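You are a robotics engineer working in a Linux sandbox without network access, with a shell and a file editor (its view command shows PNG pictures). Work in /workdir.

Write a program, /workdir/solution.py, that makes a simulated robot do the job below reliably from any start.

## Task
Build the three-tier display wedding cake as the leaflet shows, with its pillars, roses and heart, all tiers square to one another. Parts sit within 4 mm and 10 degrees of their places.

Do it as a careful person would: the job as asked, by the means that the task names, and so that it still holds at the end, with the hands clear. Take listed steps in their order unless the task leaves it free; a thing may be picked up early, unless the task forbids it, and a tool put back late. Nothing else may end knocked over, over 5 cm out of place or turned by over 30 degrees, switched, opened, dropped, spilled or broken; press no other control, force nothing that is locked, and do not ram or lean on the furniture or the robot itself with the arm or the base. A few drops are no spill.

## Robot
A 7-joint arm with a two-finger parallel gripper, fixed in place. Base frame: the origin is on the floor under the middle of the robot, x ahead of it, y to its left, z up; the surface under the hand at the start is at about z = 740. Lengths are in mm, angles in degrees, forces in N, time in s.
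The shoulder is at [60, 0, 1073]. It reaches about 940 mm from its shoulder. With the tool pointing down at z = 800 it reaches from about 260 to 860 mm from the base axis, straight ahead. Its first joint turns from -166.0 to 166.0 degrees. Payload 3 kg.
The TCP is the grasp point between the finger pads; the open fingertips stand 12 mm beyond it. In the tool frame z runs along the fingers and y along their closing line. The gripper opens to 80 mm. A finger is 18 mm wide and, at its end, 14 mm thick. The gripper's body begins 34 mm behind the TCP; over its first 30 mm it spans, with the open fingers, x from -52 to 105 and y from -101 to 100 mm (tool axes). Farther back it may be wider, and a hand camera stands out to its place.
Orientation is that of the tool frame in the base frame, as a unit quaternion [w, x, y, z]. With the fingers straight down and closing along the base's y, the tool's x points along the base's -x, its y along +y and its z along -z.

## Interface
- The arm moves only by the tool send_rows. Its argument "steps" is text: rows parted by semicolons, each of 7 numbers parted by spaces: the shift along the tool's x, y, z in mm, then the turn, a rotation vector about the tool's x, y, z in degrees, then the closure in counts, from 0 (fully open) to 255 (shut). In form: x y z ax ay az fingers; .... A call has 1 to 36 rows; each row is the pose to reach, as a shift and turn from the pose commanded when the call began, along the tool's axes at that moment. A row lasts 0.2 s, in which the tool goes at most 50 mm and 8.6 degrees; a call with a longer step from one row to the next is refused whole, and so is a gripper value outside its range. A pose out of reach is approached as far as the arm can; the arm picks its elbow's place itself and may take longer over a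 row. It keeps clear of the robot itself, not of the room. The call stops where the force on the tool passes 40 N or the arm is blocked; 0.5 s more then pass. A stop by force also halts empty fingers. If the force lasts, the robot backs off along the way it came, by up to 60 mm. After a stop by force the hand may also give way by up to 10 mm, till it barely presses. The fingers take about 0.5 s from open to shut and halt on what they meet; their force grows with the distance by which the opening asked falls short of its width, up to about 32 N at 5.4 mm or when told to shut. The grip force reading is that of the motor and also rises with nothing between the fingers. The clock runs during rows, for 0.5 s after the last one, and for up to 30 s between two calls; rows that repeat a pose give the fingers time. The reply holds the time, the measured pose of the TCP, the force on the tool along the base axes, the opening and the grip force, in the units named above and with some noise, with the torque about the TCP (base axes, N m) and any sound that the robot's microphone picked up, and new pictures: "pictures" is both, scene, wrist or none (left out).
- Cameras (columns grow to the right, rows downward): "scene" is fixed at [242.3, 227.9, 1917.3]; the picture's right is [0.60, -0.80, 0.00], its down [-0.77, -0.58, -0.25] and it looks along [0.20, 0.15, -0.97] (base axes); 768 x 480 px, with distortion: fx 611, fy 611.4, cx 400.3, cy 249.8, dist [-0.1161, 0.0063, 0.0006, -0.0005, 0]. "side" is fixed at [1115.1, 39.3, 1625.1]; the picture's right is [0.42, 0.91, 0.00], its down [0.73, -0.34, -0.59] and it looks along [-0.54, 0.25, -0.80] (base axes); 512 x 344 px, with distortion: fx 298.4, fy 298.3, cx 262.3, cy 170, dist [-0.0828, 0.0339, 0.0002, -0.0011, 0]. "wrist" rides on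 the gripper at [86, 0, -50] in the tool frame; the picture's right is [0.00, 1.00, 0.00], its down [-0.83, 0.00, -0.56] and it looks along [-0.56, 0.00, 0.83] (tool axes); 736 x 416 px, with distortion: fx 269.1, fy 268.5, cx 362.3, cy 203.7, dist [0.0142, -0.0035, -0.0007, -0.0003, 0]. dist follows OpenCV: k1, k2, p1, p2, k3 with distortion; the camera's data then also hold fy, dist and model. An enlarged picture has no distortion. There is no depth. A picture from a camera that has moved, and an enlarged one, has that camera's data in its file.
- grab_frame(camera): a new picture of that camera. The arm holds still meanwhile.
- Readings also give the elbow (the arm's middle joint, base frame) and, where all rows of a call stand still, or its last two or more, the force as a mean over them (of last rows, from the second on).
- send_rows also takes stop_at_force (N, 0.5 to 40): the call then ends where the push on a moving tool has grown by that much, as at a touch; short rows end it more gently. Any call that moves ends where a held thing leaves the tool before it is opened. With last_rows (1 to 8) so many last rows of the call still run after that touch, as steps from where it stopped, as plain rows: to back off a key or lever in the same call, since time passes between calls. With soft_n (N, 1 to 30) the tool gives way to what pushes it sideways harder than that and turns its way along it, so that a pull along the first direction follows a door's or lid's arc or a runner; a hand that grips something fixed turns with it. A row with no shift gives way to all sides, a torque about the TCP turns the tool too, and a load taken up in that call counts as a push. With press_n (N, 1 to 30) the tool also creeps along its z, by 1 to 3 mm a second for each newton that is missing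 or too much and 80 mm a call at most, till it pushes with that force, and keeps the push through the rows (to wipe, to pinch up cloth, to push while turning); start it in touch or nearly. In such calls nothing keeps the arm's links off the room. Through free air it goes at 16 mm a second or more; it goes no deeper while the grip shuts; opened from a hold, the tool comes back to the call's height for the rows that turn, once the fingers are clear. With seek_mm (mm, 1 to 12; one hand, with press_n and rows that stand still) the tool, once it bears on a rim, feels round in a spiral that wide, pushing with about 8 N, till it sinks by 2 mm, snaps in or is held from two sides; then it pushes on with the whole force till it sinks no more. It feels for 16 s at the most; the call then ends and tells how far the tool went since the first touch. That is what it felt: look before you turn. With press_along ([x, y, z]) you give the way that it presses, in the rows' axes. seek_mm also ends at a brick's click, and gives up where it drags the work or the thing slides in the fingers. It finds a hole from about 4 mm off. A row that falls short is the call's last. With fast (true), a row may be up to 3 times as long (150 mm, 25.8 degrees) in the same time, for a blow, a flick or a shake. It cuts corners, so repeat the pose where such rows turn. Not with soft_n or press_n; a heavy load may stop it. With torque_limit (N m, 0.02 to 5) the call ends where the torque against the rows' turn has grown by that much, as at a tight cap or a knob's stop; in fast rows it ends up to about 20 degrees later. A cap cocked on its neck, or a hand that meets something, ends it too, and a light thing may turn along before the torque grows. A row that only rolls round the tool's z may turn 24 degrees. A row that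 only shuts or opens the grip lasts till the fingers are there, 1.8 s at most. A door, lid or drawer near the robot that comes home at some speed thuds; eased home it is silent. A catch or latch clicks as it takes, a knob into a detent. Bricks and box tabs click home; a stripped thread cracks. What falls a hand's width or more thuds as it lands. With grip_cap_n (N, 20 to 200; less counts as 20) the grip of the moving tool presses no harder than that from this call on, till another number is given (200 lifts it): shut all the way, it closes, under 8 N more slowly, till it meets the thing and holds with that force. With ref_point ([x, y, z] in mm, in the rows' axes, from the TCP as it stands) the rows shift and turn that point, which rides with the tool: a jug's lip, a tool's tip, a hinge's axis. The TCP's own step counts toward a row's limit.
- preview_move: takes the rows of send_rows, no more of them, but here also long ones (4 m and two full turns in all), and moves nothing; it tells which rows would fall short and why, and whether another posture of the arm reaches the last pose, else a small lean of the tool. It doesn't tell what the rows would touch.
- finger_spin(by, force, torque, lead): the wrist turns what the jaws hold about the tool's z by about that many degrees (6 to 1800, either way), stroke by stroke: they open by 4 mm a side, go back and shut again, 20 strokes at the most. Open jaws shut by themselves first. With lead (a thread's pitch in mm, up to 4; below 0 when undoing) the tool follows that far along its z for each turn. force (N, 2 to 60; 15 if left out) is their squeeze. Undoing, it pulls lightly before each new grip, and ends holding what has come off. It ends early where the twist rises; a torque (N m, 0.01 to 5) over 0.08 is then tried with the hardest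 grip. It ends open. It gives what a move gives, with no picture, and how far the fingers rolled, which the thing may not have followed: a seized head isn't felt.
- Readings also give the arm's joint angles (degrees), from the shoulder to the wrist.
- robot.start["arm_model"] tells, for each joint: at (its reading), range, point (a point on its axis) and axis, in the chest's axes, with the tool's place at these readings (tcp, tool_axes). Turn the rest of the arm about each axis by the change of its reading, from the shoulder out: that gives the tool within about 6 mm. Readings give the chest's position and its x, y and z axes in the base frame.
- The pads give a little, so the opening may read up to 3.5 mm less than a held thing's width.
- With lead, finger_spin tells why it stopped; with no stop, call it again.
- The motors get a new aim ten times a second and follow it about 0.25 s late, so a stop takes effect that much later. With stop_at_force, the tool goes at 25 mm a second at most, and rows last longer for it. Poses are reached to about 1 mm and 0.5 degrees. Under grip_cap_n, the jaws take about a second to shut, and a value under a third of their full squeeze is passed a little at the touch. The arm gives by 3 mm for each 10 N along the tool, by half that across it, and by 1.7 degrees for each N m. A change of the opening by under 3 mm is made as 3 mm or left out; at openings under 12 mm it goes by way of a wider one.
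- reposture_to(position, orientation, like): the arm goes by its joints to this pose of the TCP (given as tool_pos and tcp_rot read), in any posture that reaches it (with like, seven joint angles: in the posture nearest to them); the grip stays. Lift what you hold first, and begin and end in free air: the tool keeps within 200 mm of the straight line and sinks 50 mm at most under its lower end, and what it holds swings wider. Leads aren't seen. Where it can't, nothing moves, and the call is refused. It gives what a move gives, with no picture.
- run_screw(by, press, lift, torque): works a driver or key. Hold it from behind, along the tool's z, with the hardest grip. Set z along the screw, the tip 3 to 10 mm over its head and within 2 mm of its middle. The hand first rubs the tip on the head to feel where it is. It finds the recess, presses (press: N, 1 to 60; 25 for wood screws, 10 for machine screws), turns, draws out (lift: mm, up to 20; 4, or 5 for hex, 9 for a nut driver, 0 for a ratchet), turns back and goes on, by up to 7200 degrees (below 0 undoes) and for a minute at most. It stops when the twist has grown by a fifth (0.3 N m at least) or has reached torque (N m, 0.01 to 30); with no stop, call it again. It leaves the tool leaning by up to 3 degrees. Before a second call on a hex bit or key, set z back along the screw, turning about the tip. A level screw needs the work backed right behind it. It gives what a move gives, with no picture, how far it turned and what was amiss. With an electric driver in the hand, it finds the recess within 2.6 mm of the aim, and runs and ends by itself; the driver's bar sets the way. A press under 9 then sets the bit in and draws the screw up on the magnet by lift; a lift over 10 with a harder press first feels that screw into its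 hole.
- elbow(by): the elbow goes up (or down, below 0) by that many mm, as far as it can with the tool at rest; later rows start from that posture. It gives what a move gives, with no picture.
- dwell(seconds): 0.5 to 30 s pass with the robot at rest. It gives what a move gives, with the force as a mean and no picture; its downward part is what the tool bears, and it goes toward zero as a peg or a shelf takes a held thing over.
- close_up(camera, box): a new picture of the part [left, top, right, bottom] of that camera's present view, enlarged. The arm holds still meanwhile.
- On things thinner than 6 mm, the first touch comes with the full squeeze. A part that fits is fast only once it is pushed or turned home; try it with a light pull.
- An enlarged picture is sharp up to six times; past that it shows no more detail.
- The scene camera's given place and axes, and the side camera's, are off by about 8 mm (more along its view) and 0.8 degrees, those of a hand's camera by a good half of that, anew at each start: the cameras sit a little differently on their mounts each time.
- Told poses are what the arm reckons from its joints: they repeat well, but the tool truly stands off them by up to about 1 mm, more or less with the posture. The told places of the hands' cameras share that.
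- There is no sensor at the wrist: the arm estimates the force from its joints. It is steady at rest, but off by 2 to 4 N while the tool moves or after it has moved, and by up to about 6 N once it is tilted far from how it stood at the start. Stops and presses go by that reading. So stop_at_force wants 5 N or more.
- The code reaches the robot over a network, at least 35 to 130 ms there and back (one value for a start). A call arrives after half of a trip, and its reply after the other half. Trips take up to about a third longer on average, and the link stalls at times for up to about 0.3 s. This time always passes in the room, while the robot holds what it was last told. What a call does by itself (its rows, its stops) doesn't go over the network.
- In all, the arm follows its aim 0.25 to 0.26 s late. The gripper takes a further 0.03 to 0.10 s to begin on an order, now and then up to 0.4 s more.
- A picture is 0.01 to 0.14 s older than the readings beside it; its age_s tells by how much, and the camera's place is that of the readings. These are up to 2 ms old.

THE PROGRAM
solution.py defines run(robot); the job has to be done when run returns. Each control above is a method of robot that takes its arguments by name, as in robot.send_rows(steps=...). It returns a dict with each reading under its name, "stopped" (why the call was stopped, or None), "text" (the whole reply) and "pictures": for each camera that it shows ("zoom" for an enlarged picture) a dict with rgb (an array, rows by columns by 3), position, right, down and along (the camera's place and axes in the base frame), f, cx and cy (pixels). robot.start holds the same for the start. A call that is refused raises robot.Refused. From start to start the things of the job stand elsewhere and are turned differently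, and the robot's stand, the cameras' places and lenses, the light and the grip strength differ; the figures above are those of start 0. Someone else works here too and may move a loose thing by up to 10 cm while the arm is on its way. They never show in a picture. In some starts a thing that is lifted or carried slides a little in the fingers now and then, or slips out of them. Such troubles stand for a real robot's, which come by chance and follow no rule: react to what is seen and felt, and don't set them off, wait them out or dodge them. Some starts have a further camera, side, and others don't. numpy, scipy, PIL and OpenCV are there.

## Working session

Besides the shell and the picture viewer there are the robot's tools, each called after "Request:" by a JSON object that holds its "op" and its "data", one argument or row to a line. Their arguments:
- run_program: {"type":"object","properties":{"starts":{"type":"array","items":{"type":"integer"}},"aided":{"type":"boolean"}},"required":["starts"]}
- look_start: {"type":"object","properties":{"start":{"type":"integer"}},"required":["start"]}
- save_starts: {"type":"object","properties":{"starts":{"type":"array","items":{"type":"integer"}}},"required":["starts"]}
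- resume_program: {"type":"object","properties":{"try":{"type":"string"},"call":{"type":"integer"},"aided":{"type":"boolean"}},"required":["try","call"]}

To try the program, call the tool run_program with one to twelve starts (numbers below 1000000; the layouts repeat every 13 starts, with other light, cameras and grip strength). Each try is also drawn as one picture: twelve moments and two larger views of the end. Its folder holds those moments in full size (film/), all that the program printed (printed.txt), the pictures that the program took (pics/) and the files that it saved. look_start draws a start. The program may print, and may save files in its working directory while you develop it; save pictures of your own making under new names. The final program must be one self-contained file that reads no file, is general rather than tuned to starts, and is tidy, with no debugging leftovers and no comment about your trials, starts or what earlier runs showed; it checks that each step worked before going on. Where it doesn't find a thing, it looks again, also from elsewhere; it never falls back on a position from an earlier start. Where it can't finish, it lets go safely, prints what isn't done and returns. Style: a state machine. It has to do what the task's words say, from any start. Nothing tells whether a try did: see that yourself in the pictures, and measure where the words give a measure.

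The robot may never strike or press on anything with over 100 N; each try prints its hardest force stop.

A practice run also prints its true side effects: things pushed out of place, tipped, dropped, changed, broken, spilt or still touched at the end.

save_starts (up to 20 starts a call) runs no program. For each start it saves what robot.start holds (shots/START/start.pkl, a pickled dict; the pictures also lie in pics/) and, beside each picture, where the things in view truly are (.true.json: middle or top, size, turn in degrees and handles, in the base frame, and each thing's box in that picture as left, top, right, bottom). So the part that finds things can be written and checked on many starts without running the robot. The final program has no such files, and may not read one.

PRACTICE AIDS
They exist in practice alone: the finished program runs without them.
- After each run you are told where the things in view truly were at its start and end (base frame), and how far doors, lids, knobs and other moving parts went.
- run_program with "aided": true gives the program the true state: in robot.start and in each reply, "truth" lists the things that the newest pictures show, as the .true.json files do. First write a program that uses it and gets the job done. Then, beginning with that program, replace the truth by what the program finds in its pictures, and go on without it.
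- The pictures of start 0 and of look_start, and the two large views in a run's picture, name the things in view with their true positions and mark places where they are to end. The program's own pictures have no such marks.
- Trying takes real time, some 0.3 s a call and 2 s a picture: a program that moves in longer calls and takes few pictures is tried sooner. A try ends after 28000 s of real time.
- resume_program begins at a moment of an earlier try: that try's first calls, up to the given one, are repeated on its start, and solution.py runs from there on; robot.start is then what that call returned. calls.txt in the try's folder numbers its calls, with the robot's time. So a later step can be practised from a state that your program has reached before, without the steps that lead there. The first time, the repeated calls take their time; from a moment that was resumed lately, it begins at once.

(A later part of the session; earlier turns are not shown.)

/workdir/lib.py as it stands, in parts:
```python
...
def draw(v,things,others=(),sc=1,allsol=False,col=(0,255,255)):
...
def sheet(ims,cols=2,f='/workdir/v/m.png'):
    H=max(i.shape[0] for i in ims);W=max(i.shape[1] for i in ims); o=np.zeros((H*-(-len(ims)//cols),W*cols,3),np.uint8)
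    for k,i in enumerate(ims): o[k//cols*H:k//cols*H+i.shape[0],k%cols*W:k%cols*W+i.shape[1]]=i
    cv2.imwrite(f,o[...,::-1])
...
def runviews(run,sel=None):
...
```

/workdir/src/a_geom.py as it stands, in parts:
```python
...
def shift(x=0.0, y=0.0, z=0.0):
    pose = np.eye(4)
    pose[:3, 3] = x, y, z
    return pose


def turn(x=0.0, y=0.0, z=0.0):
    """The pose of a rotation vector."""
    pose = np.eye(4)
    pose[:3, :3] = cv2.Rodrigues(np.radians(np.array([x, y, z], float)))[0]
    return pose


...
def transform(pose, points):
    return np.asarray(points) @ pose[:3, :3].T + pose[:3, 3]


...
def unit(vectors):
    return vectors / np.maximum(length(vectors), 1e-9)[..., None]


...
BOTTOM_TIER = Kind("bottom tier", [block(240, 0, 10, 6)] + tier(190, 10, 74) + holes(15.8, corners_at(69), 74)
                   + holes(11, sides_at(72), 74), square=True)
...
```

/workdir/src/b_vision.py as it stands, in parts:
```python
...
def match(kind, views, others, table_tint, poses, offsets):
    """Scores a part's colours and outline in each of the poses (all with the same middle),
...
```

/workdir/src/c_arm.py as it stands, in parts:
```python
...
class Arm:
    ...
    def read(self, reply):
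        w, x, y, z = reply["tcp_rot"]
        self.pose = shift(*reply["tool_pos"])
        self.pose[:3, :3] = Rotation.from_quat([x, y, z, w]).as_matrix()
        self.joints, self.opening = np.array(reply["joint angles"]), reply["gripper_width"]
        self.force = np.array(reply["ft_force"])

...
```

```bash
cd /workdir; cat src/f_job.py; cat dev/log.py dev/tr.py; cat lib.py; cat dg.sh; cat sm.py
```

```text
# ------------------------------------------------------------------- the state machine

TOUCH = 7               # the push that counts as a touch
MOST_TROUBLES = 60
AT_REST = np.array([430, 60, 1200, 0, 0, 0])
NUDGES = [(0, 0), (0, 0), (3, 0), (-3, 0), (0, 2.5), (0, -2.5)]     # tried in turn where a part won't go in


class State(Enum):
    SURVEY = auto()       # find everything on the table
    FORESEE = auto()      # find a later part that the growing cake would put out of reach
    CHOOSE = auto()       # pick the next part of the leaflet's current step
    LOCATE = auto()       # measure that part and plan its grasp
    APPROACH = auto()     # hover over it and look once more
    GRASP = auto()
    LIFT = auto()         # lift it and measure how it is held
    CARRY = auto()
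    SET_DOWN = auto()
    RELEASE = auto()
    VERIFY = auto()       # see where the part has come to rest
    REVIEW = auto()       # check a finished step before the next covers it
    RECOVER = auto()
    GIVE_UP = auto()
    FINISH = auto()
    DONE = auto()


class Builder:
    """Each state is a method of the same name that gives the next state."""

    def __init__(self, robot):
        self.robot, self.arm = robot, Arm(robot)
        self.bench = Bench(robot, self.arm)
        self.part = self.pick = self.placing = None
        self.hold = None            # the part's pose in the tool frame, while it is held
        self.settled_hold = None    # the same, as of the grasp or the last slide
        self.early = False          # whether the part is only being brought nearer, before its turn
        self.reviewed = 0           # how many of the leaflet's steps are done and checked
        self.surveys = self.troubles = self.troubles_in_hand = 0
        self.failures = Counter()

    def run(self):
        state = State.SURVEY
        while state is not State.DONE:
            try:
                state = getattr(self, state.name.lower())()
            except (Trouble, self.robot.Refused) as trouble:
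                print(f"{state.name.lower()}: {trouble}")
                self.troubles += 1
                if state is State.GIVE_UP:
                    break
                state = State.RECOVER if self.troubles < MOST_TROUBLES else State.GIVE_UP
        undone = [kind.name for kind, _, _ in STEPS[self.reviewed:]]
        print("Not done: " + ", ".join(undone) if undone else "The cake is built.")

    # ---- the held part

    @property
    def held(self):
        return Thing(self.part.kind, self.arm.pose @ self.hold)

    def check_grip(self):
        if not -6 < self.arm.opening - self.pick.grip.width < 3:
            raise Trouble(f"the {self.part.kind.name} is not in the fingers")

    def measure_hold(self, view):
        """Fits the held part in a view.  It may have slid, or swung about the closing line."""
        self.check_grip()
        tool, best = self.arm.pose, (0.35, None)
        for slide, swung in product((0, 6, 12), (0, -12, 12, -25, 25)):
            guess = shift(z=-slide) @ tool @ turn(y=swung) @ self.settled_hold
            pose, share = fit(Thing(self.part.kind, guess), [view], [], (0.4, 1, 1, 1, 2, 1), (5, 3, 1.5, 0.8), tool)
            best = max(best, (np.nan_to_num(share) - slide / 200 - abs(swung) / 400, pose), key=first)
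            if best[0] > 0.9:
                break
        if best[1] is not None:
            self.hold = inverse(tool) @ best[1]
            if length((self.hold - self.settled_hold)[:3, 3]) > 2.5:
                self.settled_hold = self.hold

    def aim(self):
        """The tool's pose that brings the part, as it is held now, to its place."""
        seat, part = self.placing.seat, self.placing.tool @ self.hold
        if seat is None:
            return shift(z=self.placing.floor - transform(part, self.part.kind.corners)[:, 2].min()) @ self.placing.tool
        if self.part.kind.square:
            return nearest_quarter(seat.pose, part) @ inverse(self.hold)
        return placed(swing(part[:3, 2], seat.pose[:3, 2]) @ part, seat.pose[:3, 3]) @ inverse(self.hold)

    def height_left(self):
        return (self.aim() - self.arm.pose)[2, 3]

    # ---- states

    def survey(self):
        bench, first = self.bench, self.surveys == 0
        if bench.calibrated:
            views = [view for k in (0, 1) for view in bench.take_overviews(*OVERVIEWS[(self.surveys + k) % len(OVERVIEWS)])]
        else:
            views = bench.start_survey()
        self.surveys += 1
        bench.take_stock(views, [kind for kind, _, _ in (STEPS if first else STEPS[self.reviewed:][:1])])
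        if self.surveys < 3 and not all(bench.all(kind) for kind in LARGE):
            return State.SURVEY
        return State.FORESEE

    def foresee(self):
        bench = self.bench
        for part in (thing for kind, _, _ in STEPS[self.reviewed + 1:] for thing in bench.all(kind)):
            if not (part.seat or self.failures[part] > 2
                    or Planner(bench, part, to_come=bench.cake_before(part.kind)).any_pick(part)):
                if Planner(bench, part).any_pick(part):
                    self.part, self.early = part, True
                    return State.LOCATE
        return State.CHOOSE

    def choose(self):
        kind, _, points = STEPS[self.reviewed]
        parts = [thing for thing in self.bench.all(kind) if not thing.built_in]
        if len(self.bench.all(kind)) - len(parts) >= len(points):
            return State.REVIEW
        if not parts:
            raise Trouble(f"no {kind.name} was found")
        self.part = min(parts, key=lambda thing: (self.failures[thing], thing.seat is not None, tilt(thing.pose) < 20))
        self.early = False
        return State.LOCATE

    def locate(self):
        bench, part = self.bench, self.part
        if (not part.seat or self.failures[part]) and not bench.locate(part):
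            raise Trouble(f"the {part.kind.name} is no longer where it was")
        self.failures[part] += 1
        planner = Planner(bench, part)
        self.pick = planner.any_pick(part) if self.early else planner.best_pick(part)
        if self.pick is None:
            raise Trouble(f"no way to take the {part.kind.name}")
        return State.APPROACH

    def approach(self):
        bench, part, before = self.bench, self.part, self.part.pose
        self.arm.open_to(self.pick.grip.width + SPARE_OPENING)
        if not bench.travel(shift(z=HOVER) @ self.pick.tool):
            raise Trouble(f"no free way to the {part.kind.name}")
        there = bench.confirm(part, [bench.close_up(part)], SEATED if part.seat else (1.5, 1.5, 0.5, 1, 1, 1.5))
        correction = part.pose @ inverse(before)
        if there is False or length(transform(correction, part.middle) - part.middle) > 4:
            raise Trouble(f"the {part.kind.name} has moved")
        self.pick.tool = correction @ self.pick.tool if part.kind.square else \
            shift(*transform(correction, self.pick.tool[:3, 3]) - self.pick.tool[:3, 3]) @ self.pick.tool
        self.pick.part = correction @ self.pick.part
        return State.GRASP

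    def grasp(self):
        arm, grip = self.arm, self.pick.grip
        if not (arm.glide(shift(z=HOVER - 15) @ self.pick.tool, 8)
                and arm.glide(self.pick.tool, 4.5, stop_at_force=TOUCH + 2)):
            raise Trouble("the fingers met something")
        arm.settle(self.pick.tool)
        arm.open_to(0)
        self.check_grip()
        hold = inverse(arm.pose) @ self.pick.part
        self.hold = self.settled_hold = shift(y=-transform(hold, grip.point)[1]) @ hold
        self.bench.things.remove(self.part)
        self.troubles_in_hand = 0
        return State.LIFT

    def lift(self):
        if not self.arm.rise(self.part.kind.depth + 20, 5, stop_at_force=25):
            raise Trouble(f"the {self.part.kind.name} did not come up")
        self.part.seat = None
        self.measure_hold(self.bench.close_up(self.held))
        return State.CARRY

    def carry(self):
        bench, kind = self.bench, self.part.kind
        planner = Planner(bench, self.part, 0.2, bench.cake_before(kind) if self.early else ())
        self.placing = planner.best_placing(self.hold, self.pick.grip, 1 if self.early else self.troubles_in_hand % 3)
        if self.placing is None:
            raise Trouble(f"no place to put the {kind.name}")
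        if not bench.travel(shift(z=(kind.depth if self.placing.seat else 0) + 15) @ self.aim(), Thing(kind, self.hold)):
            raise Trouble(f"no free way for the {kind.name}")
        self.check_grip()
        return State.SET_DOWN

    def set_down(self):
        arm, bench, kind, seat = self.arm, self.bench, self.part.kind, self.placing.seat
        depth = kind.depth if seat else 0
        for nudge in NUDGES:
            views = [bench.close_up(self.held, 18), bench.picture()]
            self.measure_hold(views[0])
            if seat:
                bench.check_holder(seat, views, self.held)
            goal = shift(*(turn(z=hand_state(arm.pose)[5])[:2, :2] @ nudge)) @ self.aim()
            if length(rotation_vector(inverse(goal) @ self.placing.tool)) > 6:
                return State.CARRY
            if not arm.glide(shift(z=depth + 4) @ goal, 4, stop_at_force=TOUCH + 3):
                raise Trouble(f"the {kind.name} met something")
            arm.settle(shift(z=depth + 4) @ goal)
            touched = not arm.glide(shift(z=-8) @ goal, 2, stop_at_force=TOUCH)
            self.check_grip()
            if touched and 2.5 < -self.height_left() < depth - 5:
                arm.glide(shift(z=self.height_left() - 3) @ arm.pose, 1.5, stop_at_force=2 * TOUCH)
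            if touched and (-self.height_left() < 3 or not seat):
                return State.RELEASE
            arm.rise(depth + 12 + self.height_left(), 5)
            if not touched:
                raise Trouble(f"nothing bore the {kind.name}")
        raise Trouble(f"the {kind.name} did not go in")

    def release(self):
        part, seat = self.part, self.placing.seat
        part.pose, part.seat = self.aim() @ self.hold, seat
        self.arm.open_to(self.pick.grip.width + SPARE_OPENING)
        self.hold = None
        self.bench.things.append(part)
        if not self.arm.rise(HOVER, 5, stop_at_force=2 * TOUCH):
            raise Trouble("the fingers caught on something")
        return State.VERIFY

    def verify(self):
        bench, part, seat = self.bench, self.part, self.placing.seat
        if not (seat and bench.confirm(part, [bench.close_up(part)], SEATED) and bench.seat_of(part) is seat):
            if not bench.locate(part):
                raise Trouble(f"the {part.kind.name} is not where it was put")
        if part.built_in:
            self.failures[part] = 0
        return State.FORESEE if self.early else State.CHOOSE

    def review(self):
        bench, (kind, holder, _) = self.bench, STEPS[self.reviewed]
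        parts, holder = bench.all(kind), bench.one(holder)
        views = bench.look_round(parts[0] if len(parts) == 1 else holder)
        bench.confirm(holder, views, SEATED if holder.seat else STANDING)
        for part in parts:
            if bench.confirm(part, views, SEATED) is False or bench.seat_of(part) is None:
                if not bench.locate(part):
                    raise Trouble(f"a {kind.name} is missing from the cake")
        if all(part.built_in for part in parts):
            self.reviewed += 1
        return State.CHOOSE if self.reviewed < len(STEPS) else State.FINISH

    def recover(self):
        arm = self.arm
        if self.hold is not None and arm.opening > self.pick.grip.width - 6:
            self.troubles_in_hand += 1
            if self.troubles_in_hand > 5:
                return State.GIVE_UP
            arm.rise(20, 5, stop_at_force=25)
            return State.CARRY
        self.hold = None
        if arm.closure == 255:
            arm.open_to(arm.opening + SPARE_OPENING)
        arm.rise(HOVER, 5, stop_at_force=25)
        return State.SURVEY

    def give_up(self):
        if self.hold is not None:
            self.arm.rise(-400, 5, stop_at_force=TOUCH)
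            self.arm.open_to(self.pick.grip.width + SPARE_OPENING)
        self.arm.rise(HOVER + 40, 5, stop_at_force=25)
        return State.DONE

    def finish(self):
        self.bench.travel(hand_pose(AT_REST))
        return State.DONE


def run(robot):
    Builder(robot).run()


import pickle as _pk, time as _tm
np.set_printoptions(precision=2,suppress=True,linewidth=200)
LOG=dict(views=[],events=[])
def pp(T): return '%s yaw %.1f tilt %.1f'%(T[:3,3],bearing(T[:3,0]),tilt(T))
_dbg=open('debug.txt','w') if __name__!='solution' or True else None
def dbg(*a): print('[%d v%d cpu%.0f]'%(LOG.get('calls',0),len(LOG['views']),_tm.process_time()),*a,file=_dbg,flush=True)
def _dump(b): return [(t.kind.name,t.pose.copy(),(t.seat.holder.kind.name,t.seat.point) if t.seat else None) for t in b.things]
_pic=Bench.picture
def _picture(self,points=None):
    v=_pic(self,points); v.index=len(LOG['views']); LOG['bench']=None
    LOG['views'].append(dict(told=v.told,pose=v.pose,f=v.focal[0],tool=self.arm.pose,opening=self.arm.opening,tag=LOG.get('tag'),things=[(t.kind.name,t.pose.copy()) for t in self.things],joints=self.arm.joints))
    LOG['cal']=(self.offset,self.mount,self.mount_error); LOG['tint']=self.table_tint
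    return v
Bench.picture=_picture
def _save(): _pk.dump(LOG,open('log.pkl','wb'))
def _short(x):
    if isinstance(x,Thing): return '<%s %s>'%(x.kind.name,pp(x.pose))
    if isinstance(x,Kind): return x.name
    if isinstance(x,View): return 'v%s'%getattr(x,'index','?')
    if isinstance(x,np.ndarray): return pp(x) if x.shape==(4,4) else str(x) if x.size<10 else 'arr'
    if isinstance(x,(list,tuple)): return '['+', '.join(_short(y) for y in x[:7])+']' if not (len(x)>2 and isinstance(x[0],Thing)) else '..'
    if isinstance(x,float): return '%.2f'%x
    if isinstance(x,(Bench,Arm)): return ''
    if isinstance(x,Seat): return 'seat(%s,%s)'%(x.holder.kind.name,x.point)
    return str(x)[:80]
def _trace(owner,name):
    f=owner[name] if isinstance(owner,dict) else getattr(owner,name)
    def g(*a,**k):
        s=', '.join(_short(x) for x in a)
        try: r=f(*a,**k)
        except Trouble as e: dbg(name,s,'TROUBLE',e); raise
        dbg(name,s,'->',_short(r)); return r
    if isinstance(owner,dict): owner[name]=g
    else: setattr(owner,name,g)
class _Counted:
    def __init__(s,r): s._r=r; s.start=r.start; s.Refused=r.Refused
    def __getattr__(s,n):
        f=getattr(s._r,n)
        def g(**k):
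            LOG['calls']=LOG.get('calls',0)+1; r=f(**k)
            if r.get('stopped'): dbg("STOP",n,r["stopped"][:70],r.get('tool_pos'),r.get('ft_force'))
            return r
        return g
for n in ('find_large','inspect','spots','locate','confirm'): _trace(Bench,n)
for n in ('find_loose',): _trace(globals(),n)
_fit=fit
def fit(thing,views,others,spread,reaches=(3,1.5,.8),frame=None):
    r=_fit(thing,views,others,spread,reaches,frame)
    if LOG.get('tag') not in ('survey',) and len(views)<=3:
        d=inverse(frame if frame is not None else shift(*thing.middle)); m=d@r[0]@inverse(thing.pose)@inverse(d)
        dbg('   fit',thing.kind.name,_short(views),'hand' if frame is not None else '','share %.2f'%r[1],'d',m[:3,3],rotation_vector(m))
    return r
def _state(name):
    f=getattr(Builder,name)
    def g(self):
        LOG['tag']=name; dbg('==',name,_short(self.part) if name in('locate',) else '')
        try: r=f(self)
        except Exception as e: dbg('   TROUBLE',repr(e)); raise
        finally: LOG['things']=_dump(self.bench)
        if name=='survey': [dbg('     ',_short(t),_short(t.seat)) for t in self.bench.things[2:]]; _save()
        if name=='locate': dbg('   pick',hand_state(self.pick.tool),'cost %.1f'%self.pick.cost,'grip',self.pick.grip.point)
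        if name=='grasp': dbg('   opening',self.arm.opening,'hold',self.hold[:3,3],self.hold[:3,2])
        if name=='carry': dbg('   placing',hand_state(self.placing.tool),'cost %.1f'%self.placing.cost,_short(self.placing.seat))
        if name=='set_down': dbg('   left %.1f'%self.height_left(),(self.aim()-self.arm.pose)[:3,3],self.arm.force,self.arm.opening)
        if name=='verify' and self.part.seat: m=inverse(self.part.seat.pose)@self.part.pose; dbg('   seated',m[:3,3],tilt(m))
        return r
    setattr(Builder,name,g)
for s in State:
    if s is not State.DONE: _state(s.name.lower())
MOST_TROUBLES=int(8)
def run(robot):
    LOG['start']={k:v for k,v in robot.start.items() if k!='pictures'}
    try: Builder(_Counted(robot)).run()
    finally: _save()
import glob,pickle,sys,time
exec(''.join(open(f).read() for f in sorted(glob.glob('/workdir/src/*.py'))))
np.set_printoptions(precision=2,suppress=True,linewidth=170)
CAL=pickle.load(open('/workdir/cal.pkl','rb'))
def oldviews(run,s):
    L=pickle.load(open(f'/workdir/runs/{run}/log.pkl','rb')); out=[]
    for e in L:
        if e.get('cam')=='wrist':
            T=shift(*e['p']); T[:3,:3]=e['R']
            v=View(e['P'],Thing(fingers(round(e['w'])),T)); v.pose=v.told@shift(*CAL[s][4:7])@turn(*CAL[s][7:10]); v.tag=e['tag']; v.e=e; out.append(v)
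    return out,L
def draw(v,things,others=(),sc=1,allsol=False,col=(0,255,255)):
    im=cv2.resize(v.rgb,None,fx=sc,fy=sc,interpolation=cv2.INTER_CUBIC) if sc!=1 else v.rgb.copy()
    for t in things:
        if allsol:
            for s in t.kind.solids:
                for r in s.rings:
                    W=transform(t.pose,r)
                    if ((W-v.eye)@v.pose[:3,2]>5).all(): cv2.polylines(im,[np.int32((v.project(W)+.5)*sc*16-8)],True,col,1,cv2.LINE_AA,4)
        else:
            P=v.outline(t,[o for o in others if o is not t])[:,:3]
            for p in v.project(transform(t.pose,P)): cv2.circle(im,tuple(np.int32((p+.5)*sc*16-8)),14,col,-1,cv2.LINE_AA,4)
    return im
def crop(v,im,X,half,out=360,sc=1):
    c=(v.project(np.array(X,float))+.5)*sc-.5; h=half*v.pixels_per_mm(np.array(X,float))*sc; k=out/2/h
    return cv2.warpAffine(im,np.array([[k,0,out/2-k*c[0]],[0,k,out/2-k*c[1]]]),(out,out),flags=cv2.INTER_AREA if k<1 else cv2.INTER_LINEAR)
def sheet(ims,cols=2,f='/workdir/v/m.png'):
    H=max(i.shape[0] for i in ims);W=max(i.shape[1] for i in ims); o=np.zeros((H*-(-len(ims)//cols),W*cols,3),np.uint8)
    for k,i in enumerate(ims): o[k//cols*H:k//cols*H+i.shape[0],k%cols*W:k%cols*W+i.shape[1]]=i
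    cv2.imwrite(f,o[...,::-1])
def pp(T): return '%s yaw %.2f tilt %.2f'%(T[:3,3],bearing(T[:3,0]),tilt(T))
import json,os
KINDS={k.name:k for k in list(globals().values()) if isinstance(k,Kind)}
def runviews(run,sel=None):
    d=glob.glob(f'/workdir/runs/{run}*')[0] if not os.path.isdir(f'/workdir/runs/{run}') else f'/workdir/runs/{run}'
    LOG=pickle.load(open(d+'/log.pkl','rb'))
    fs=[f for f in sorted(glob.glob(d+'/pics/*.json'),key=lambda f:int(os.path.basename(f).split('_')[0])) if not os.path.basename(f).startswith('000') and 'true' not in f and 'side' not in f and 'scene' not in f]
    js=[(f,json.load(open(f))) for f in fs]; out=[]; k=0
    for i,e in enumerate(LOG['views']):
        while k<len(js) and not (abs(np.array(js[k][1]['position'])-e['told'][:3,3]).max()<.06 and abs(js[k][1]['f']-e['f'])<.06): k+=1
        if k==len(js): break
        f,j=js[k]; k+=1
        if sel is not None and not (sel(e) if callable(sel) else i in sel): continue
        j['rgb']=cv2.imread(f[:-4]+'png')[...,::-1].copy()
        v=View(j,Thing(fingers(round(e['opening'])),e['tool'])); v.tag=e['tag']; v.e=e; v.index=i
        v.things=[Thing(KINDS[n],T) for n,T in e['things']]
        if 'cal' in LOG: v.pose=shift(*-LOG['cal'][0])@v.told@LOG['cal'][2]
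        out.append(v)
    return out,LOG
def bench_of(run,things=None):
    LOG=pickle.load(open(f'/workdir/runs/{run}/log.pkl','rb')); n=int(run.split('start')[1])%13
    class R: start=pickle.load(open(f'/workdir/shots/{n}/start.pkl','rb'))
    if 'start' in LOG: R.start.update(LOG['start'])
    b=Bench(R,Arm(R)); b.offset,b.mount,b.mount_error=LOG['cal']; b.table_tint=LOG['tint']
    items=things or LOG.get('things') or [(n,P,None) for n,P in LOG['views'][-1]['things']]
    b.things=[Thing(KINDS[n],P) for n,P,_ in items]
    if b.all(RACK): b.seats+=[Seat(k,b.one(RACK),p) for k,p in RACK_HOLES]
    for k,h,P in STEPS:
        if b.all(h): b.seats+=[Seat(k,b.one(h),p) for p in P]
    for t,(n,P,s) in zip(b.things,items):
        if s: t.seat=[x for x in b.seats if x.holder.kind.name==s[0] and x.point==s[1] and x.kind is t.kind][0]
    return b
#!/bin/sh
# dg.sh run from to : debug lines between call numbers
awk -v a=$2 -v b=$3 '{n=substr($1,2)+0} n>=a&&n<=b' runs/$1/debug.txt | grep -vE 'confirm ,|^\S+ \S+ \S+ +<' | sed 's/ cpu[0-9]*//; s/  */ /g' | cut -c1-${4:-170}
import sys,re,glob
for run in sys.argv[1:]:
  for d in sorted(glob.glob(f'/workdir/runs/{run}*')):
    L=open(d+'/debug.txt').read().split('\n'); out=[]; cur=''
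    for l in L:
        tag=l[:l.find(' cpu')]+']' if l.startswith('[') else ''; b=l[l.find(']')+1:].strip()
        if b.startswith('== locate'): m=re.match(r'== locate <(.*?) \[.*tilt (\S+)>',b); out.append(' '+''.join(w[0] for w in m[1].split())+('/%d'%float(m[2]) if float(m[2])>15 else ''))
        elif b.startswith('TROUBLE'): out.append(f' !{tag}{b[16:-1]}!')
        elif b.startswith('placing'): out.append('>rack' if 'rack' in b else '>lay' if 'None' in b else '')
        elif b.startswith('== set_down'): cur=0
        elif b.startswith('STOP') and 'as much as was asked' not in b and 'changed by' not in b: out.append(f' ({tag}{b[15:80]})')
        elif b.startswith('STOP') and cur!='': cur+=1; out.append('*' if cur>1 else '')
        elif b.startswith('== survey'): out.append(' S')
        elif b.startswith('== '): cur=''
    print(d.split('/')[-1],''.join(out))
```

```bash
cd /workdir; python3 sm.py 014; ./dg.sh 014_start38 100 170 200
```

```text
014_start26  S sr/75>lay sr/179>lay sr/88>lay sr sr/89 sr/80 sr/88**** lp lp lp lp lp mt lr sp sp sp sp sp tt ([694 v187]stopped in row 3: the held thing left the tool; the commanded pos) ![694 v187]'the arm was stopped on its way'! S tt h
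014_start27  S sr/88* sr/178>lay sr sr sr/79** lp lp lp lp lp mt ![413 v115]'the middle tier has moved'! S mt lr sp sp sp sp sp tt h
014_start28  S tt>lay sr/88* sr sr sr lp lp lp lp lp mt lr sp sp sp sp sp tt h
014_start30  S sr/177>lay sr/178>lay sr sr* sr/89 sr/88 lp lp lp lp lp mt lr sp sp sp sp sp tt h/101>lay h/101
014_start32  S sr ![235 v103]'nothing bore the small rose'!>rack* sr sr/68 ([302 v123]stopped in row 3: the force on the tool passed its limit at 43 N ) ![302 v123]'the fingers met something'! S sr/96 ![359 v147]'the small rose is no longer where it was'! S sr/97 ![436 v180]'the small rose is no longer where it was'! S sr/68 ([518 v214]stopped in row 3: the force on the tool passed its limit at 48 N ) ![518 v214]'the fingers met something'! S sr/68 ([572 v236]stopped in row 3: the force on the tool passed its limit at 47 N ) ![572 v236]'the fingers met something'! S sr/67 ([624 v258]stopped in row 2: the force on the tool passed its limit at 46 N ) ![624 v258]'the fingers met something'! S sr/68 ([704 v292]stopped in row 3: the force on the tool passed its limit at 44 N ) ![704 v292]'the fingers met something'!
014_start38  S tt>lay sr/88***** ![165 v50]'the small rose did not go in'!>lay sr/117>lay sr ![246 v72]'the bottom tier has moved'!>rack sr ![270 v79]'the bottom tier has moved'!>rack sr/87* sr/88 sr sr ([397 v112]stopped in row 5: the held thing left the tool; the commanded pos) ![397 v112]'the small rose did not come up'! S sr** sr/90>lay sr/89* lp lp lp lp lp mt lr sp sp sp sp sp tt h
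[100 v36] fit small rose [v33, v34, v35] share 0.95 d [-0.02 0.02 0.26] [-0.28 -0.54 -0.19]
[100 v36] fit small rose [v33, v34, v35] share 0.96 d [-0.04 -0.07 0.12] [-0.47 -0.02 -0.28]
[100 v36] locate , <small rose [ 51.98 689.89 757.36] yaw -55.5 tilt 88.8> -> True
[100 v36] pick [ 64.8 676.6 767.18 20.31 19.6 -46.02] cost 3.5 grip (0, 0, 18.5)
[100 v36] == approach 
[104 v37] fit small rose [v36] share 1.00 d [-0.06 -0.55 -0.16] [ 0.19 0.18 -0.48]
[104 v37] == grasp 
[111 v37] opening 31.0 hold [11.76 0.24 16.97] [-0.87 -0.01 -0.49]
[111 v37] == lift 
[113 v38] fit small rose [v37] hand share 1.00 d [-0.15 -0.52 0.29] [ 0.17 -0.63 -0.17]
[113 v38] == carry 
[114 v38] placing [463.21 350.01 833.09 51.55 -30.28 60.15] cost 2.7 seat(bottom tier,(0, -72, 74))
[114 v38] == set_down 
[116 v40] fit small rose [v38] hand share 0.98 d [-0.18 -0.32 0.57] [ 0.11 -1.55 -0.1 ]
[116 v40] fit bottom tier [v38, v39] share 0.72 d [-0.47 -1.21 0.13] [ 0.06 0.01 -0.55]
[122 v40] STOP send_rows stopped in row 7: the force on the tool changed by as much as was aske [463.0, 349.2, 849.5] [0.9, -1.4, 0.5]
[125 v42] fit small rose [v40] hand share 0.98 d [-0.22 -0.27 0.61] [ 0.22 -2.1 -0.3 ]
[125 v42] fit bottom tier [v40, v41] share 0.73 d [-1.14 -0.75 -0.02] [-0.02 0.01 -0.18]
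[131 v42] STOP send_rows stopped in row 6: the force on the tool changed by as much as was aske [461.7, 349.1, 851.4] [-1.2, -1.1, 0.5]
[134 v44] fit small rose [v42] hand share 0.98 d [-0.21 -0.41 0.65] [ 0.22 -2.05 -0.26]
[134 v44] fit bottom tier [v42, v43] share 0.74 d [-0.98 -0.81 0.17] [-0. 0.03 -0.28]
[138 v44] STOP send_rows stopped in row 6: the force on the tool changed by as much as was aske [461.2, 350.2, 851.8] [-0.9, -1.7, 1.9]
[141 v46] fit small rose [v44] hand share 1.00 d [-0.17 -0.63 0.91] [ 0.38 -2.04 -0.46]
[141 v46] fit bottom tier [v44, v45] share 0.75 d [-1.41 -0.48 -0.19] [-0.07 0.03 -0.11]
[146 v46] STOP send_rows stopped in row 6: the force on the tool changed by as much as was aske [457.2, 344.6, 852.8] [0.3, -1.7, 2.4]
[149 v48] fit small rose [v46] hand share 0.98 d [-0.2 -0.49 0.77] [ 0.35 -1.99 -0.46]
[149 v48] fit bottom tier [v46, v47] share 0.71 d [-0.96 -0.49 0.41] [-0.01 -0.02 -0.23]
[155 v48] STOP send_rows stopped in row 6: the force on the tool changed by as much as was aske [455.4, 347.3, 852.8] [0.5, -1.9, 2.6]
[158 v50] fit small rose [v48] hand share 0.98 d [-0.18 -0.35 0.86] [ 0.29 -1.96 -0.39]
[158 v50] fit bottom tier [v48, v49] share 0.74 d [-2.03 -0.63 -0.16] [-0.03 0.02 -0.44]
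[164 v50] STOP send_rows stopped in row 5: the force on the tool changed by as much as was aske [457.4, 345.7, 852.9] [-1.4, -1.6, 3.6]
[165 v50] TROUBLE Trouble('the small rose did not go in')
[165 v50] == recover 
[166 v50] == carry 
[168 v50] placing [366.9 251.5 766.83 27.3 15.76 -59.69] cost 3.3 None
[168 v50] == set_down 
[170 v52] fit small rose [v50] hand share 0.98 d [-0.23 -0.38 0.02] [ 0.29 -1.14 -0.42]
```

```bash
cd /workdir; cat > t.py <<'E'
from lib import *
V,L=runviews('014_start38',[38,39,46,47])
ims=[]
for v in V:
    b=[t for t in v.things if t.kind is BOTTOM_TIER]
    im=draw(v,b,v.things)
    ims.append(im)
sheet(ims,2)
E
python3 t.py; ls runs/014_start38 | head -20; cat runs/014_start38/*.txt | grep -i -n "bottom tier" | head
```

```text
calls.txt
debug.txt
film
film.png
log.pkl
pics
printed.txt
solution.py
1000:[59 v23 cpu35]       <bottom tier [519.34 408.55 740.45] yaw -45.1 tilt 0.0> None
1089:[114 v38 cpu95]    placing [463.21 350.01 833.09  51.55 -30.28  60.15] cost 2.7 seat(bottom tier,(0, -72, 74))
1092:[116 v40 cpu95]    fit bottom tier [v38, v39]  share 0.72 d [-0.47 -1.21  0.13] [ 0.06  0.01 -0.55]
1095:[125 v42 cpu95]    fit bottom tier [v40, v41]  share 0.73 d [-1.14 -0.75 -0.02] [-0.02  0.01 -0.18]
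1098:[134 v44 cpu95]    fit bottom tier [v42, v43]  share 0.74 d [-0.98 -0.81  0.17] [-0.    0.03 -0.28]
1101:[141 v46 cpu96]    fit bottom tier [v44, v45]  share 0.75 d [-1.41 -0.48 -0.19] [-0.07  0.03 -0.11]
1104:[149 v48 cpu96]    fit bottom tier [v46, v47]  share 0.71 d [-0.96 -0.49  0.41] [-0.01 -0.02 -0.23]
1107:[158 v50 cpu96]    fit bottom tier [v48, v49]  share 0.74 d [-2.03 -0.63 -0.16] [-0.03  0.02 -0.44]
1160:[244 v70 cpu122]    placing [463.21 456.58 833.65  -0.3    0.23  43.06] cost 0.7 seat(bottom tier,(-72, 0, 74))
1163:[246 v72 cpu122]    fit bottom tier [v70, v71]  share 0.17 d [ 1.37 -0.2  -0.1 ] [ 0.    0.02 -0.39]
```

View /workdir/v/m.png

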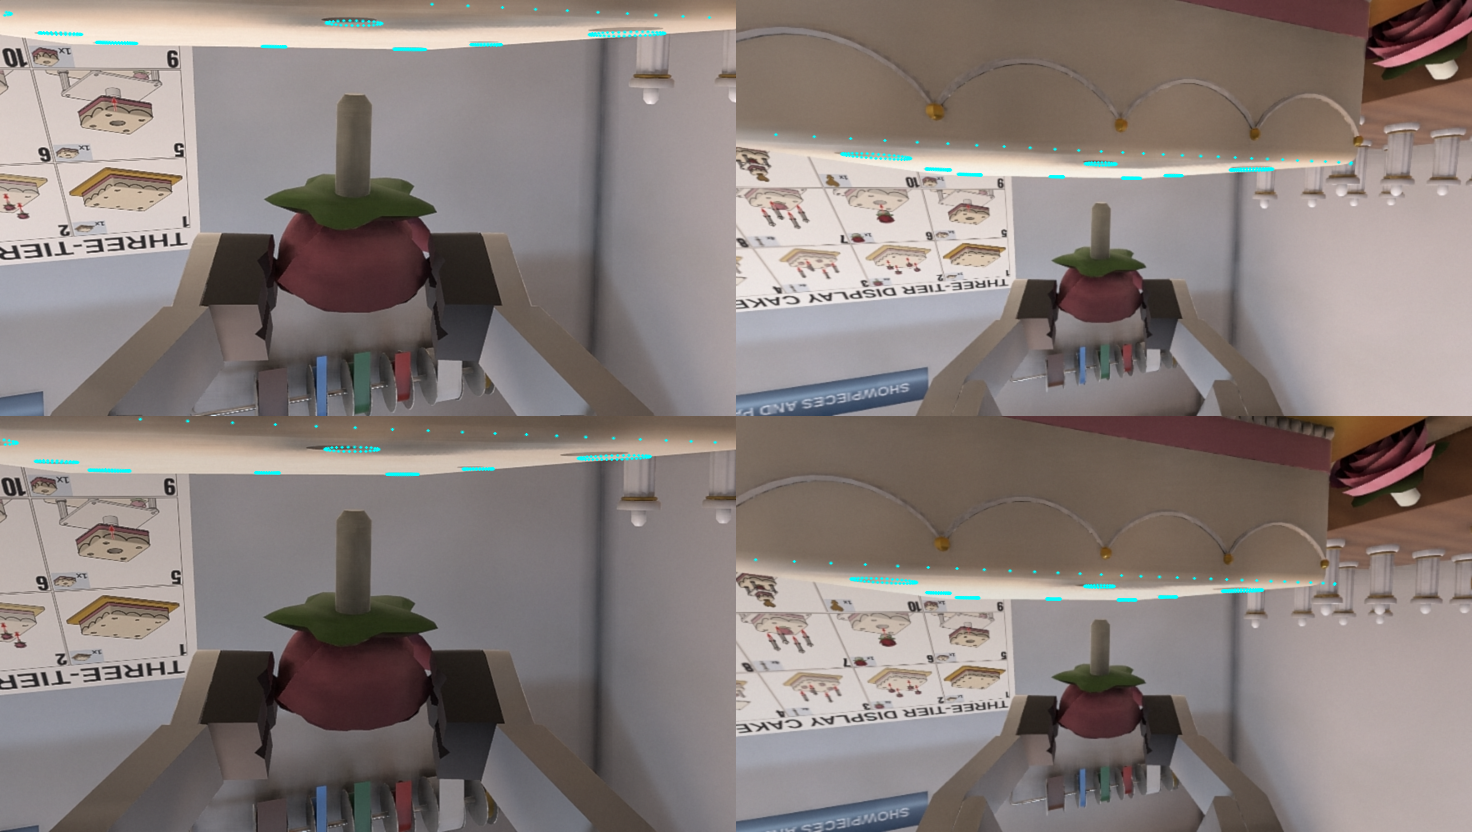

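```bash
cd /workdir; cat > t.py <<'E'
from lib import *
import re
def arr(s): return np.array([float(x) for x in s.split()])
for d in sorted(glob.glob('runs/01[234]_*')):
    L=open(d+'/debug.txt').read().split('\n'); kind=None; st=''
    for l in L:
        b=l[l.find(']')+1:].strip(); tag=l[:l.find(' cpu')]
        if b.startswith('== '): st=b.split()[1]
        if b.startswith('== locate'): kind=re.match(r'== locate <(.*?) \[',b)[1]
        if kind!='small rose': continue
        if b.startswith('opening'):
            m=re.findall(r'\[(.*?)\]',b); p,ax=arr(m[0]),arr(m[1]); op=b.split()[1]
        if b.startswith('placing'):
            pl=arr(re.findall(r'\[(.*?)\]',b)[0]); seat=b[b.find('seat'):] if 'seat' in b else None
            if seat and abs(ax[0])>0.5: print(d[5:],tag,'axis',ax,'p',p,'op',op,seat)
        if st=='set_down' and seat and abs(ax[0])>0.5:
            if b.startswith('fit small rose') and 'hand' in b:
                m=re.findall(r'\[(.*?)\]',b); dd,r=arr(m[1]),arr(m[2]); tip=p-20*ax; t=transform(shift(*dd)@turn(*r),tip)-tip
                ray=unit(tip-[86,0,-50]); out='   tip along ray %.1f y %.1f'%(t@ray,t[1])
            if b.startswith('fit bottom') or b.startswith('fit rack'):
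                m=re.findall(r'\[(.*?)\]',b); out+=' holder %s %s %s'%(b.split('share')[1][:5],m[1],m[2].split()[2])
            if b.startswith('STOP'): print(out,'touch %.1f'%(json.loads(re.findall(r'\[.*?\]',b)[0])[2]-pl[2])); out='      push'
E
python3 t.py
```

```text
013_start2 [167 v47 axis [-0.82 -0.   -0.57] p [13.47  0.01 12.78] op 31.5 seat(bottom tier,(72, 0, 74))
   tip along ray 1.8 y 0.5 holder  0.77 -0.01  0.01 -0.41 0.09 touch -0.2
013_start4 [184 v58 axis [-0.86  0.02 -0.51] p [13.55 -0.32 14.9 ] op 31.4 seat(bottom tier,(72, 0, 74))
   tip along ray -0.3 y 0.3 holder  0.78  0.1  -0.66 -0.14 -0.11 touch 1.5
013_start4 [302 v93 axis [-0.77 -0.03 -0.64] p [ 6.47  0.54 19.28] op 31.4 seat(bottom tier,(0, -72, 74))
   tip along ray -1.2 y -0.6 holder  0.86  0.04 -0.09 -0.43 0.21 touch 15.8
   tip along ray -0.3 y -0.6 holder  0.80 -0.01 -0.    0.12 -0.01 touch -1.6
014_start26 [217 v63 axis [-0.77  0.   -0.64] p [11.94 -0.04 14.33] op 31.5 seat(bottom tier,(0, -72, 74))
   tip along ray 1.6 y -0.4 holder  0.81 -0.44 -0.73 -0.53 0.05 touch -0.3
014_start26 [249 v71 axis [-0.87 -0.01 -0.5 ] p [16.77  0.13  9.79] op 31.8 seat(bottom tier,(72, 0, 74))
   tip along ray 1.1 y -0.7 holder  0.88  0.17 -0.22  1.21 0.28 touch 1.0
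014_start26 [280 v79 axis [-0.64 -0.01 -0.77] p [ 9.41  0.14 16.55] op 31.5 seat(bottom tier,(0, 72, 74))
   tip along ray 1.3 y -0.7 holder  0.92  1.72  1.62 -0.31 -0.29 touch 16.2
   tip along ray 1.4 y -1.2 holder  0.93 -0.3   0.18 -0.26 -0.06 touch 15.0
   tip along ray 1.5 y -0.8 holder  0.90 -0.91  0.13 -0.07 -0.08 touch 15.7
   tip along ray 1.4 y -0.7 holder  0.92 -0.14  0.2  -0.21 -0.08 touch 18.2
   tip along ray 1.1 y -1.0 holder  0.89 0.06 0.07 0.2  -0. touch -0.8
014_start27 [90 v31 axis [-0.87  0.01 -0.5 ] p [13.53 -0.15 14.18] op 31.5 seat(bottom tier,(0, -72, 74))
   tip along ray 1.0 y 0.1 holder  0.84 -0.18  0.06 -0.06 0.03 touch 17.3
   tip along ray 0.7 y 0.1 holder  0.87 0.24 0.06 0.06 -0.01 touch 0.0
014_start27 [228 v67 axis [-0.57 -0.   -0.82] p [10.54  0.   15.25] op 31.5 seat(bottom tier,(0, 72, 74))
   tip along ray 1.3 y -0.0 holder  0.95  0.37  0.09 -0.15 -0.13 touch 18.9
   tip along ray 0.8 y 0.2 holder  0.93  0.15 -0.19 -0.16 0.06 touch 19.3
   tip along ray 1.0 y 0.2 holder  0.94 -0.14  0.08  0.24 -0.04 touch 4.7
014_start28 [104 v32 axis [-0.82 -0.   -0.57] p [12.34  0.01 15.61] op 31.4 seat(bottom tier,(72, 0, 74))
   tip along ray 3.5 y -1.1 holder  0.66  1.71 -0.68 -0.04 0.45 touch 19.1
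   tip along ray 2.2 y 0.1 holder  0.80 -0.35 -0.67 -0.27 -0.2 touch -1.5
014_start30 [203 v60 axis [-0.86  0.   -0.5 ] p [11.49 -0.05 17.19] op 31.6 seat(bottom tier,(0, -72, 74))
   tip along ray 1.9 y -0.0 holder  0.77 -1.15  0.09  0.05 -0.78 touch 5.0
014_start30 [236 v68 axis [-0.87  0.01 -0.5 ] p [12.2  -0.12 17.21] op 31.8 seat(bottom tier,(72, 0, 74))
   tip along ray 1.3 y 0.4 holder  0.85 -0.41  0.64 -0.14 0.23 touch 2.1
014_start38 [114 v38 axis [-0.87 -0.01 -0.49] p [11.76  0.24 16.97] op 31.0 seat(bottom tier,(0, -72, 74))
   tip along ray 1.6 y -0.4 holder  0.72 -0.47 -1.21  0.13 -0.55 touch 16.4
   tip along ray 2.1 y -0.5 holder  0.73 -1.14 -0.75 -0.02 -0.18 touch 18.3
   tip along ray 2.1 y -0.6 holder  0.74 -0.98 -0.81  0.17 -0.28 touch 18.7
   tip along ray 2.2 y -1.0 holder  0.75 -1.41 -0.48 -0.19 -0.11 touch 19.7
   tip along ray 2.1 y -0.9 holder  0.71 -0.96 -0.49  0.41 -0.23 touch 19.7
   tip along ray 2.1 y -0.7 holder  0.74 -2.03 -0.63 -0.16 -0.44 touch 19.8
014_start38 [299 v87 axis [-0.71  0.   -0.71] p [11.09 -0.06 14.88] op 31.4 seat(bottom tier,(0, -72, 74))
   tip along ray 0.9 y -0.6 holder  0.59 3.7  0.88 0.34 0.64 touch 19.3
   tip along ray 1.2 y -0.6 holder  0.93  3.88  2.34 -0.62 1.07 touch -0.4
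014_start38 [340 v97 axis [-0.82 -0.   -0.57] p [ 9.16  0.04 19.48] op 31.4 seat(bottom tier,(72, 0, 74))
   tip along ray 1.4 y 0.2 holder  0.83 1.43 0.81 0.82 0.08 touch 0.7
014_start38 [526 v156 axis [-0.64  0.   -0.77] p [ 3.24 -0.06 21.42] op 31.4 seat(bottom tier,(0, 72, 74))
   tip along ray 2.6 y 0.0 holder  0.91 0.7  0.94 0.51 0.14 touch 17.4
   tip along ray 2.9 y 0.2 holder  0.94  0.11 -0.12 -0.29 -0. touch 1.7
```

```bash
cd /workdir; sed -n '283,325p' runs/014_start26/calls.txt | cut -c1-220
```

```text
283 553.0 s send_rows
284 554.0 s send_rows
285 555.0 s send_rows
286 555.9 s send_rows
287 556.9 s send_rows
288 558.8 s send_rows
289 560.4 s send_rows
290 560.5 s close_up
291 560.5 s grab_frame
292 562.1 s send_rows
293 563.1 s send_rows
294 564.0 s send_rows
295 565.0 s send_rows
296 566.0 s send_rows
297 568.1 s send_rows
298 569.6 s send_rows
299 569.7 s close_up
300 569.8 s grab_frame
301 571.3 s send_rows
302 572.3 s send_rows
303 573.3 s send_rows
304 574.2 s send_rows
305 575.2 s send_rows
306 577.2 s send_rows
307 578.7 s send_rows
308 578.8 s close_up
309 578.9 s grab_frame
310 580.4 s send_rows
311 581.4 s send_rows
312 582.4 s send_rows
313 583.3 s send_rows
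314 584.3 s send_rows
315 586.0 s send_rows
316 587.3 s send_rows
317 587.4 s close_up
318 587.5 s grab_frame
319 589.0 s send_rows
320 590.0 s send_rows
321 590.9 s send_rows
322 591.9 s send_rows
323 592.9 s send_rows
324 596.4 s send_rows
325 598.0 s send_rows
```

```bash
cd /workdir; ./dg.sh 014_start26 280 325 150 | grep -v '=='; cat > t.py <<'E'
from lib import *
V,L=runviews('014_start26',[79,80,87,88])
ims=[]
for v in V:
    b=[t for t in v.things if t.kind is BOTTOM_TIER]
    im=draw(v,b,v.things)
    ims.append(im)
sheet(ims,2)
E
python3 t.py
```

```text
[280 v79] placing [545.39 448.51 833.46 9.03 35.7 165.64] cost 1.9 seat(bottom tier,(0, 72, 74))
[282 v81] fit small rose [v79] hand share 0.99 d [-0.1 -0.38 0.11] [ 0.36 -1.77 -0.3 ]
[282 v81] fit bottom tier [v79, v80] share 0.92 d [ 1.72 1.62 -0.31] [ 0.06 0.16 -0.29]
[288 v81] STOP send_rows stopped in row 7: the force on the tool changed by as much as was aske [547.1, 449.5, 849.7] [-1.8, 0.2, 2.1]
[291 v83] fit small rose [v81] hand share 0.99 d [-0.12 -0.71 0.14] [ 0.53 -1.9 -0.41]
[291 v83] fit bottom tier [v81, v82] share 0.93 d [-0.3 0.18 -0.26] [ 0.06 0.08 -0.06]
[297 v83] STOP send_rows stopped in row 8: the force on the tool changed by as much as was aske [546.5, 449.9, 848.5] [-1.9, 1.3, 1.9]
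[300 v85] fit small rose [v83] hand share 0.98 d [-0.18 -0.44 -0.1 ] [ 0.44 -2.22 -0.35]
[300 v85] fit bottom tier [v83, v84] share 0.90 d [-0.91 0.13 -0.07] [ 0.05 0.07 -0.08]
[306 v85] STOP send_rows stopped in row 7: the force on the tool changed by as much as was aske [543.5, 450.7, 849.2] [-1.5, 0.4, 3.4]
[309 v87] fit small rose [v85] hand share 0.97 d [-0.08 -0.54 0.31] [ 0.14 -1.67 -0.11]
[309 v87] fit bottom tier [v85, v86] share 0.92 d [-0.14 0.2 -0.21] [ 0.03 0.03 -0.08]
[315 v87] STOP send_rows stopped in row 6: the force on the tool changed by as much as was aske [549.5, 448.8, 851.7] [-1.7, 0.3, 3.3]
[318 v89] fit small rose [v87] hand share 0.99 d [-0.17 -0.78 -0.25] [ 0.3 -1.81 -0.22]
[318 v89] fit bottom tier [v87, v88] share 0.89 d [0.06 0.07 0.2 ] [ 0.02 0.02 -0. ]
[324 v89] STOP send_rows stopped in row 15: the force on the tool changed by as much as was ask [546.0, 448.4, 832.7] [2.6, 3.1, 2.0]
[324 v89] left -0.5 [ 0.15 1.3 -0.48] [2.6 3.1 2. ] 31.2
```

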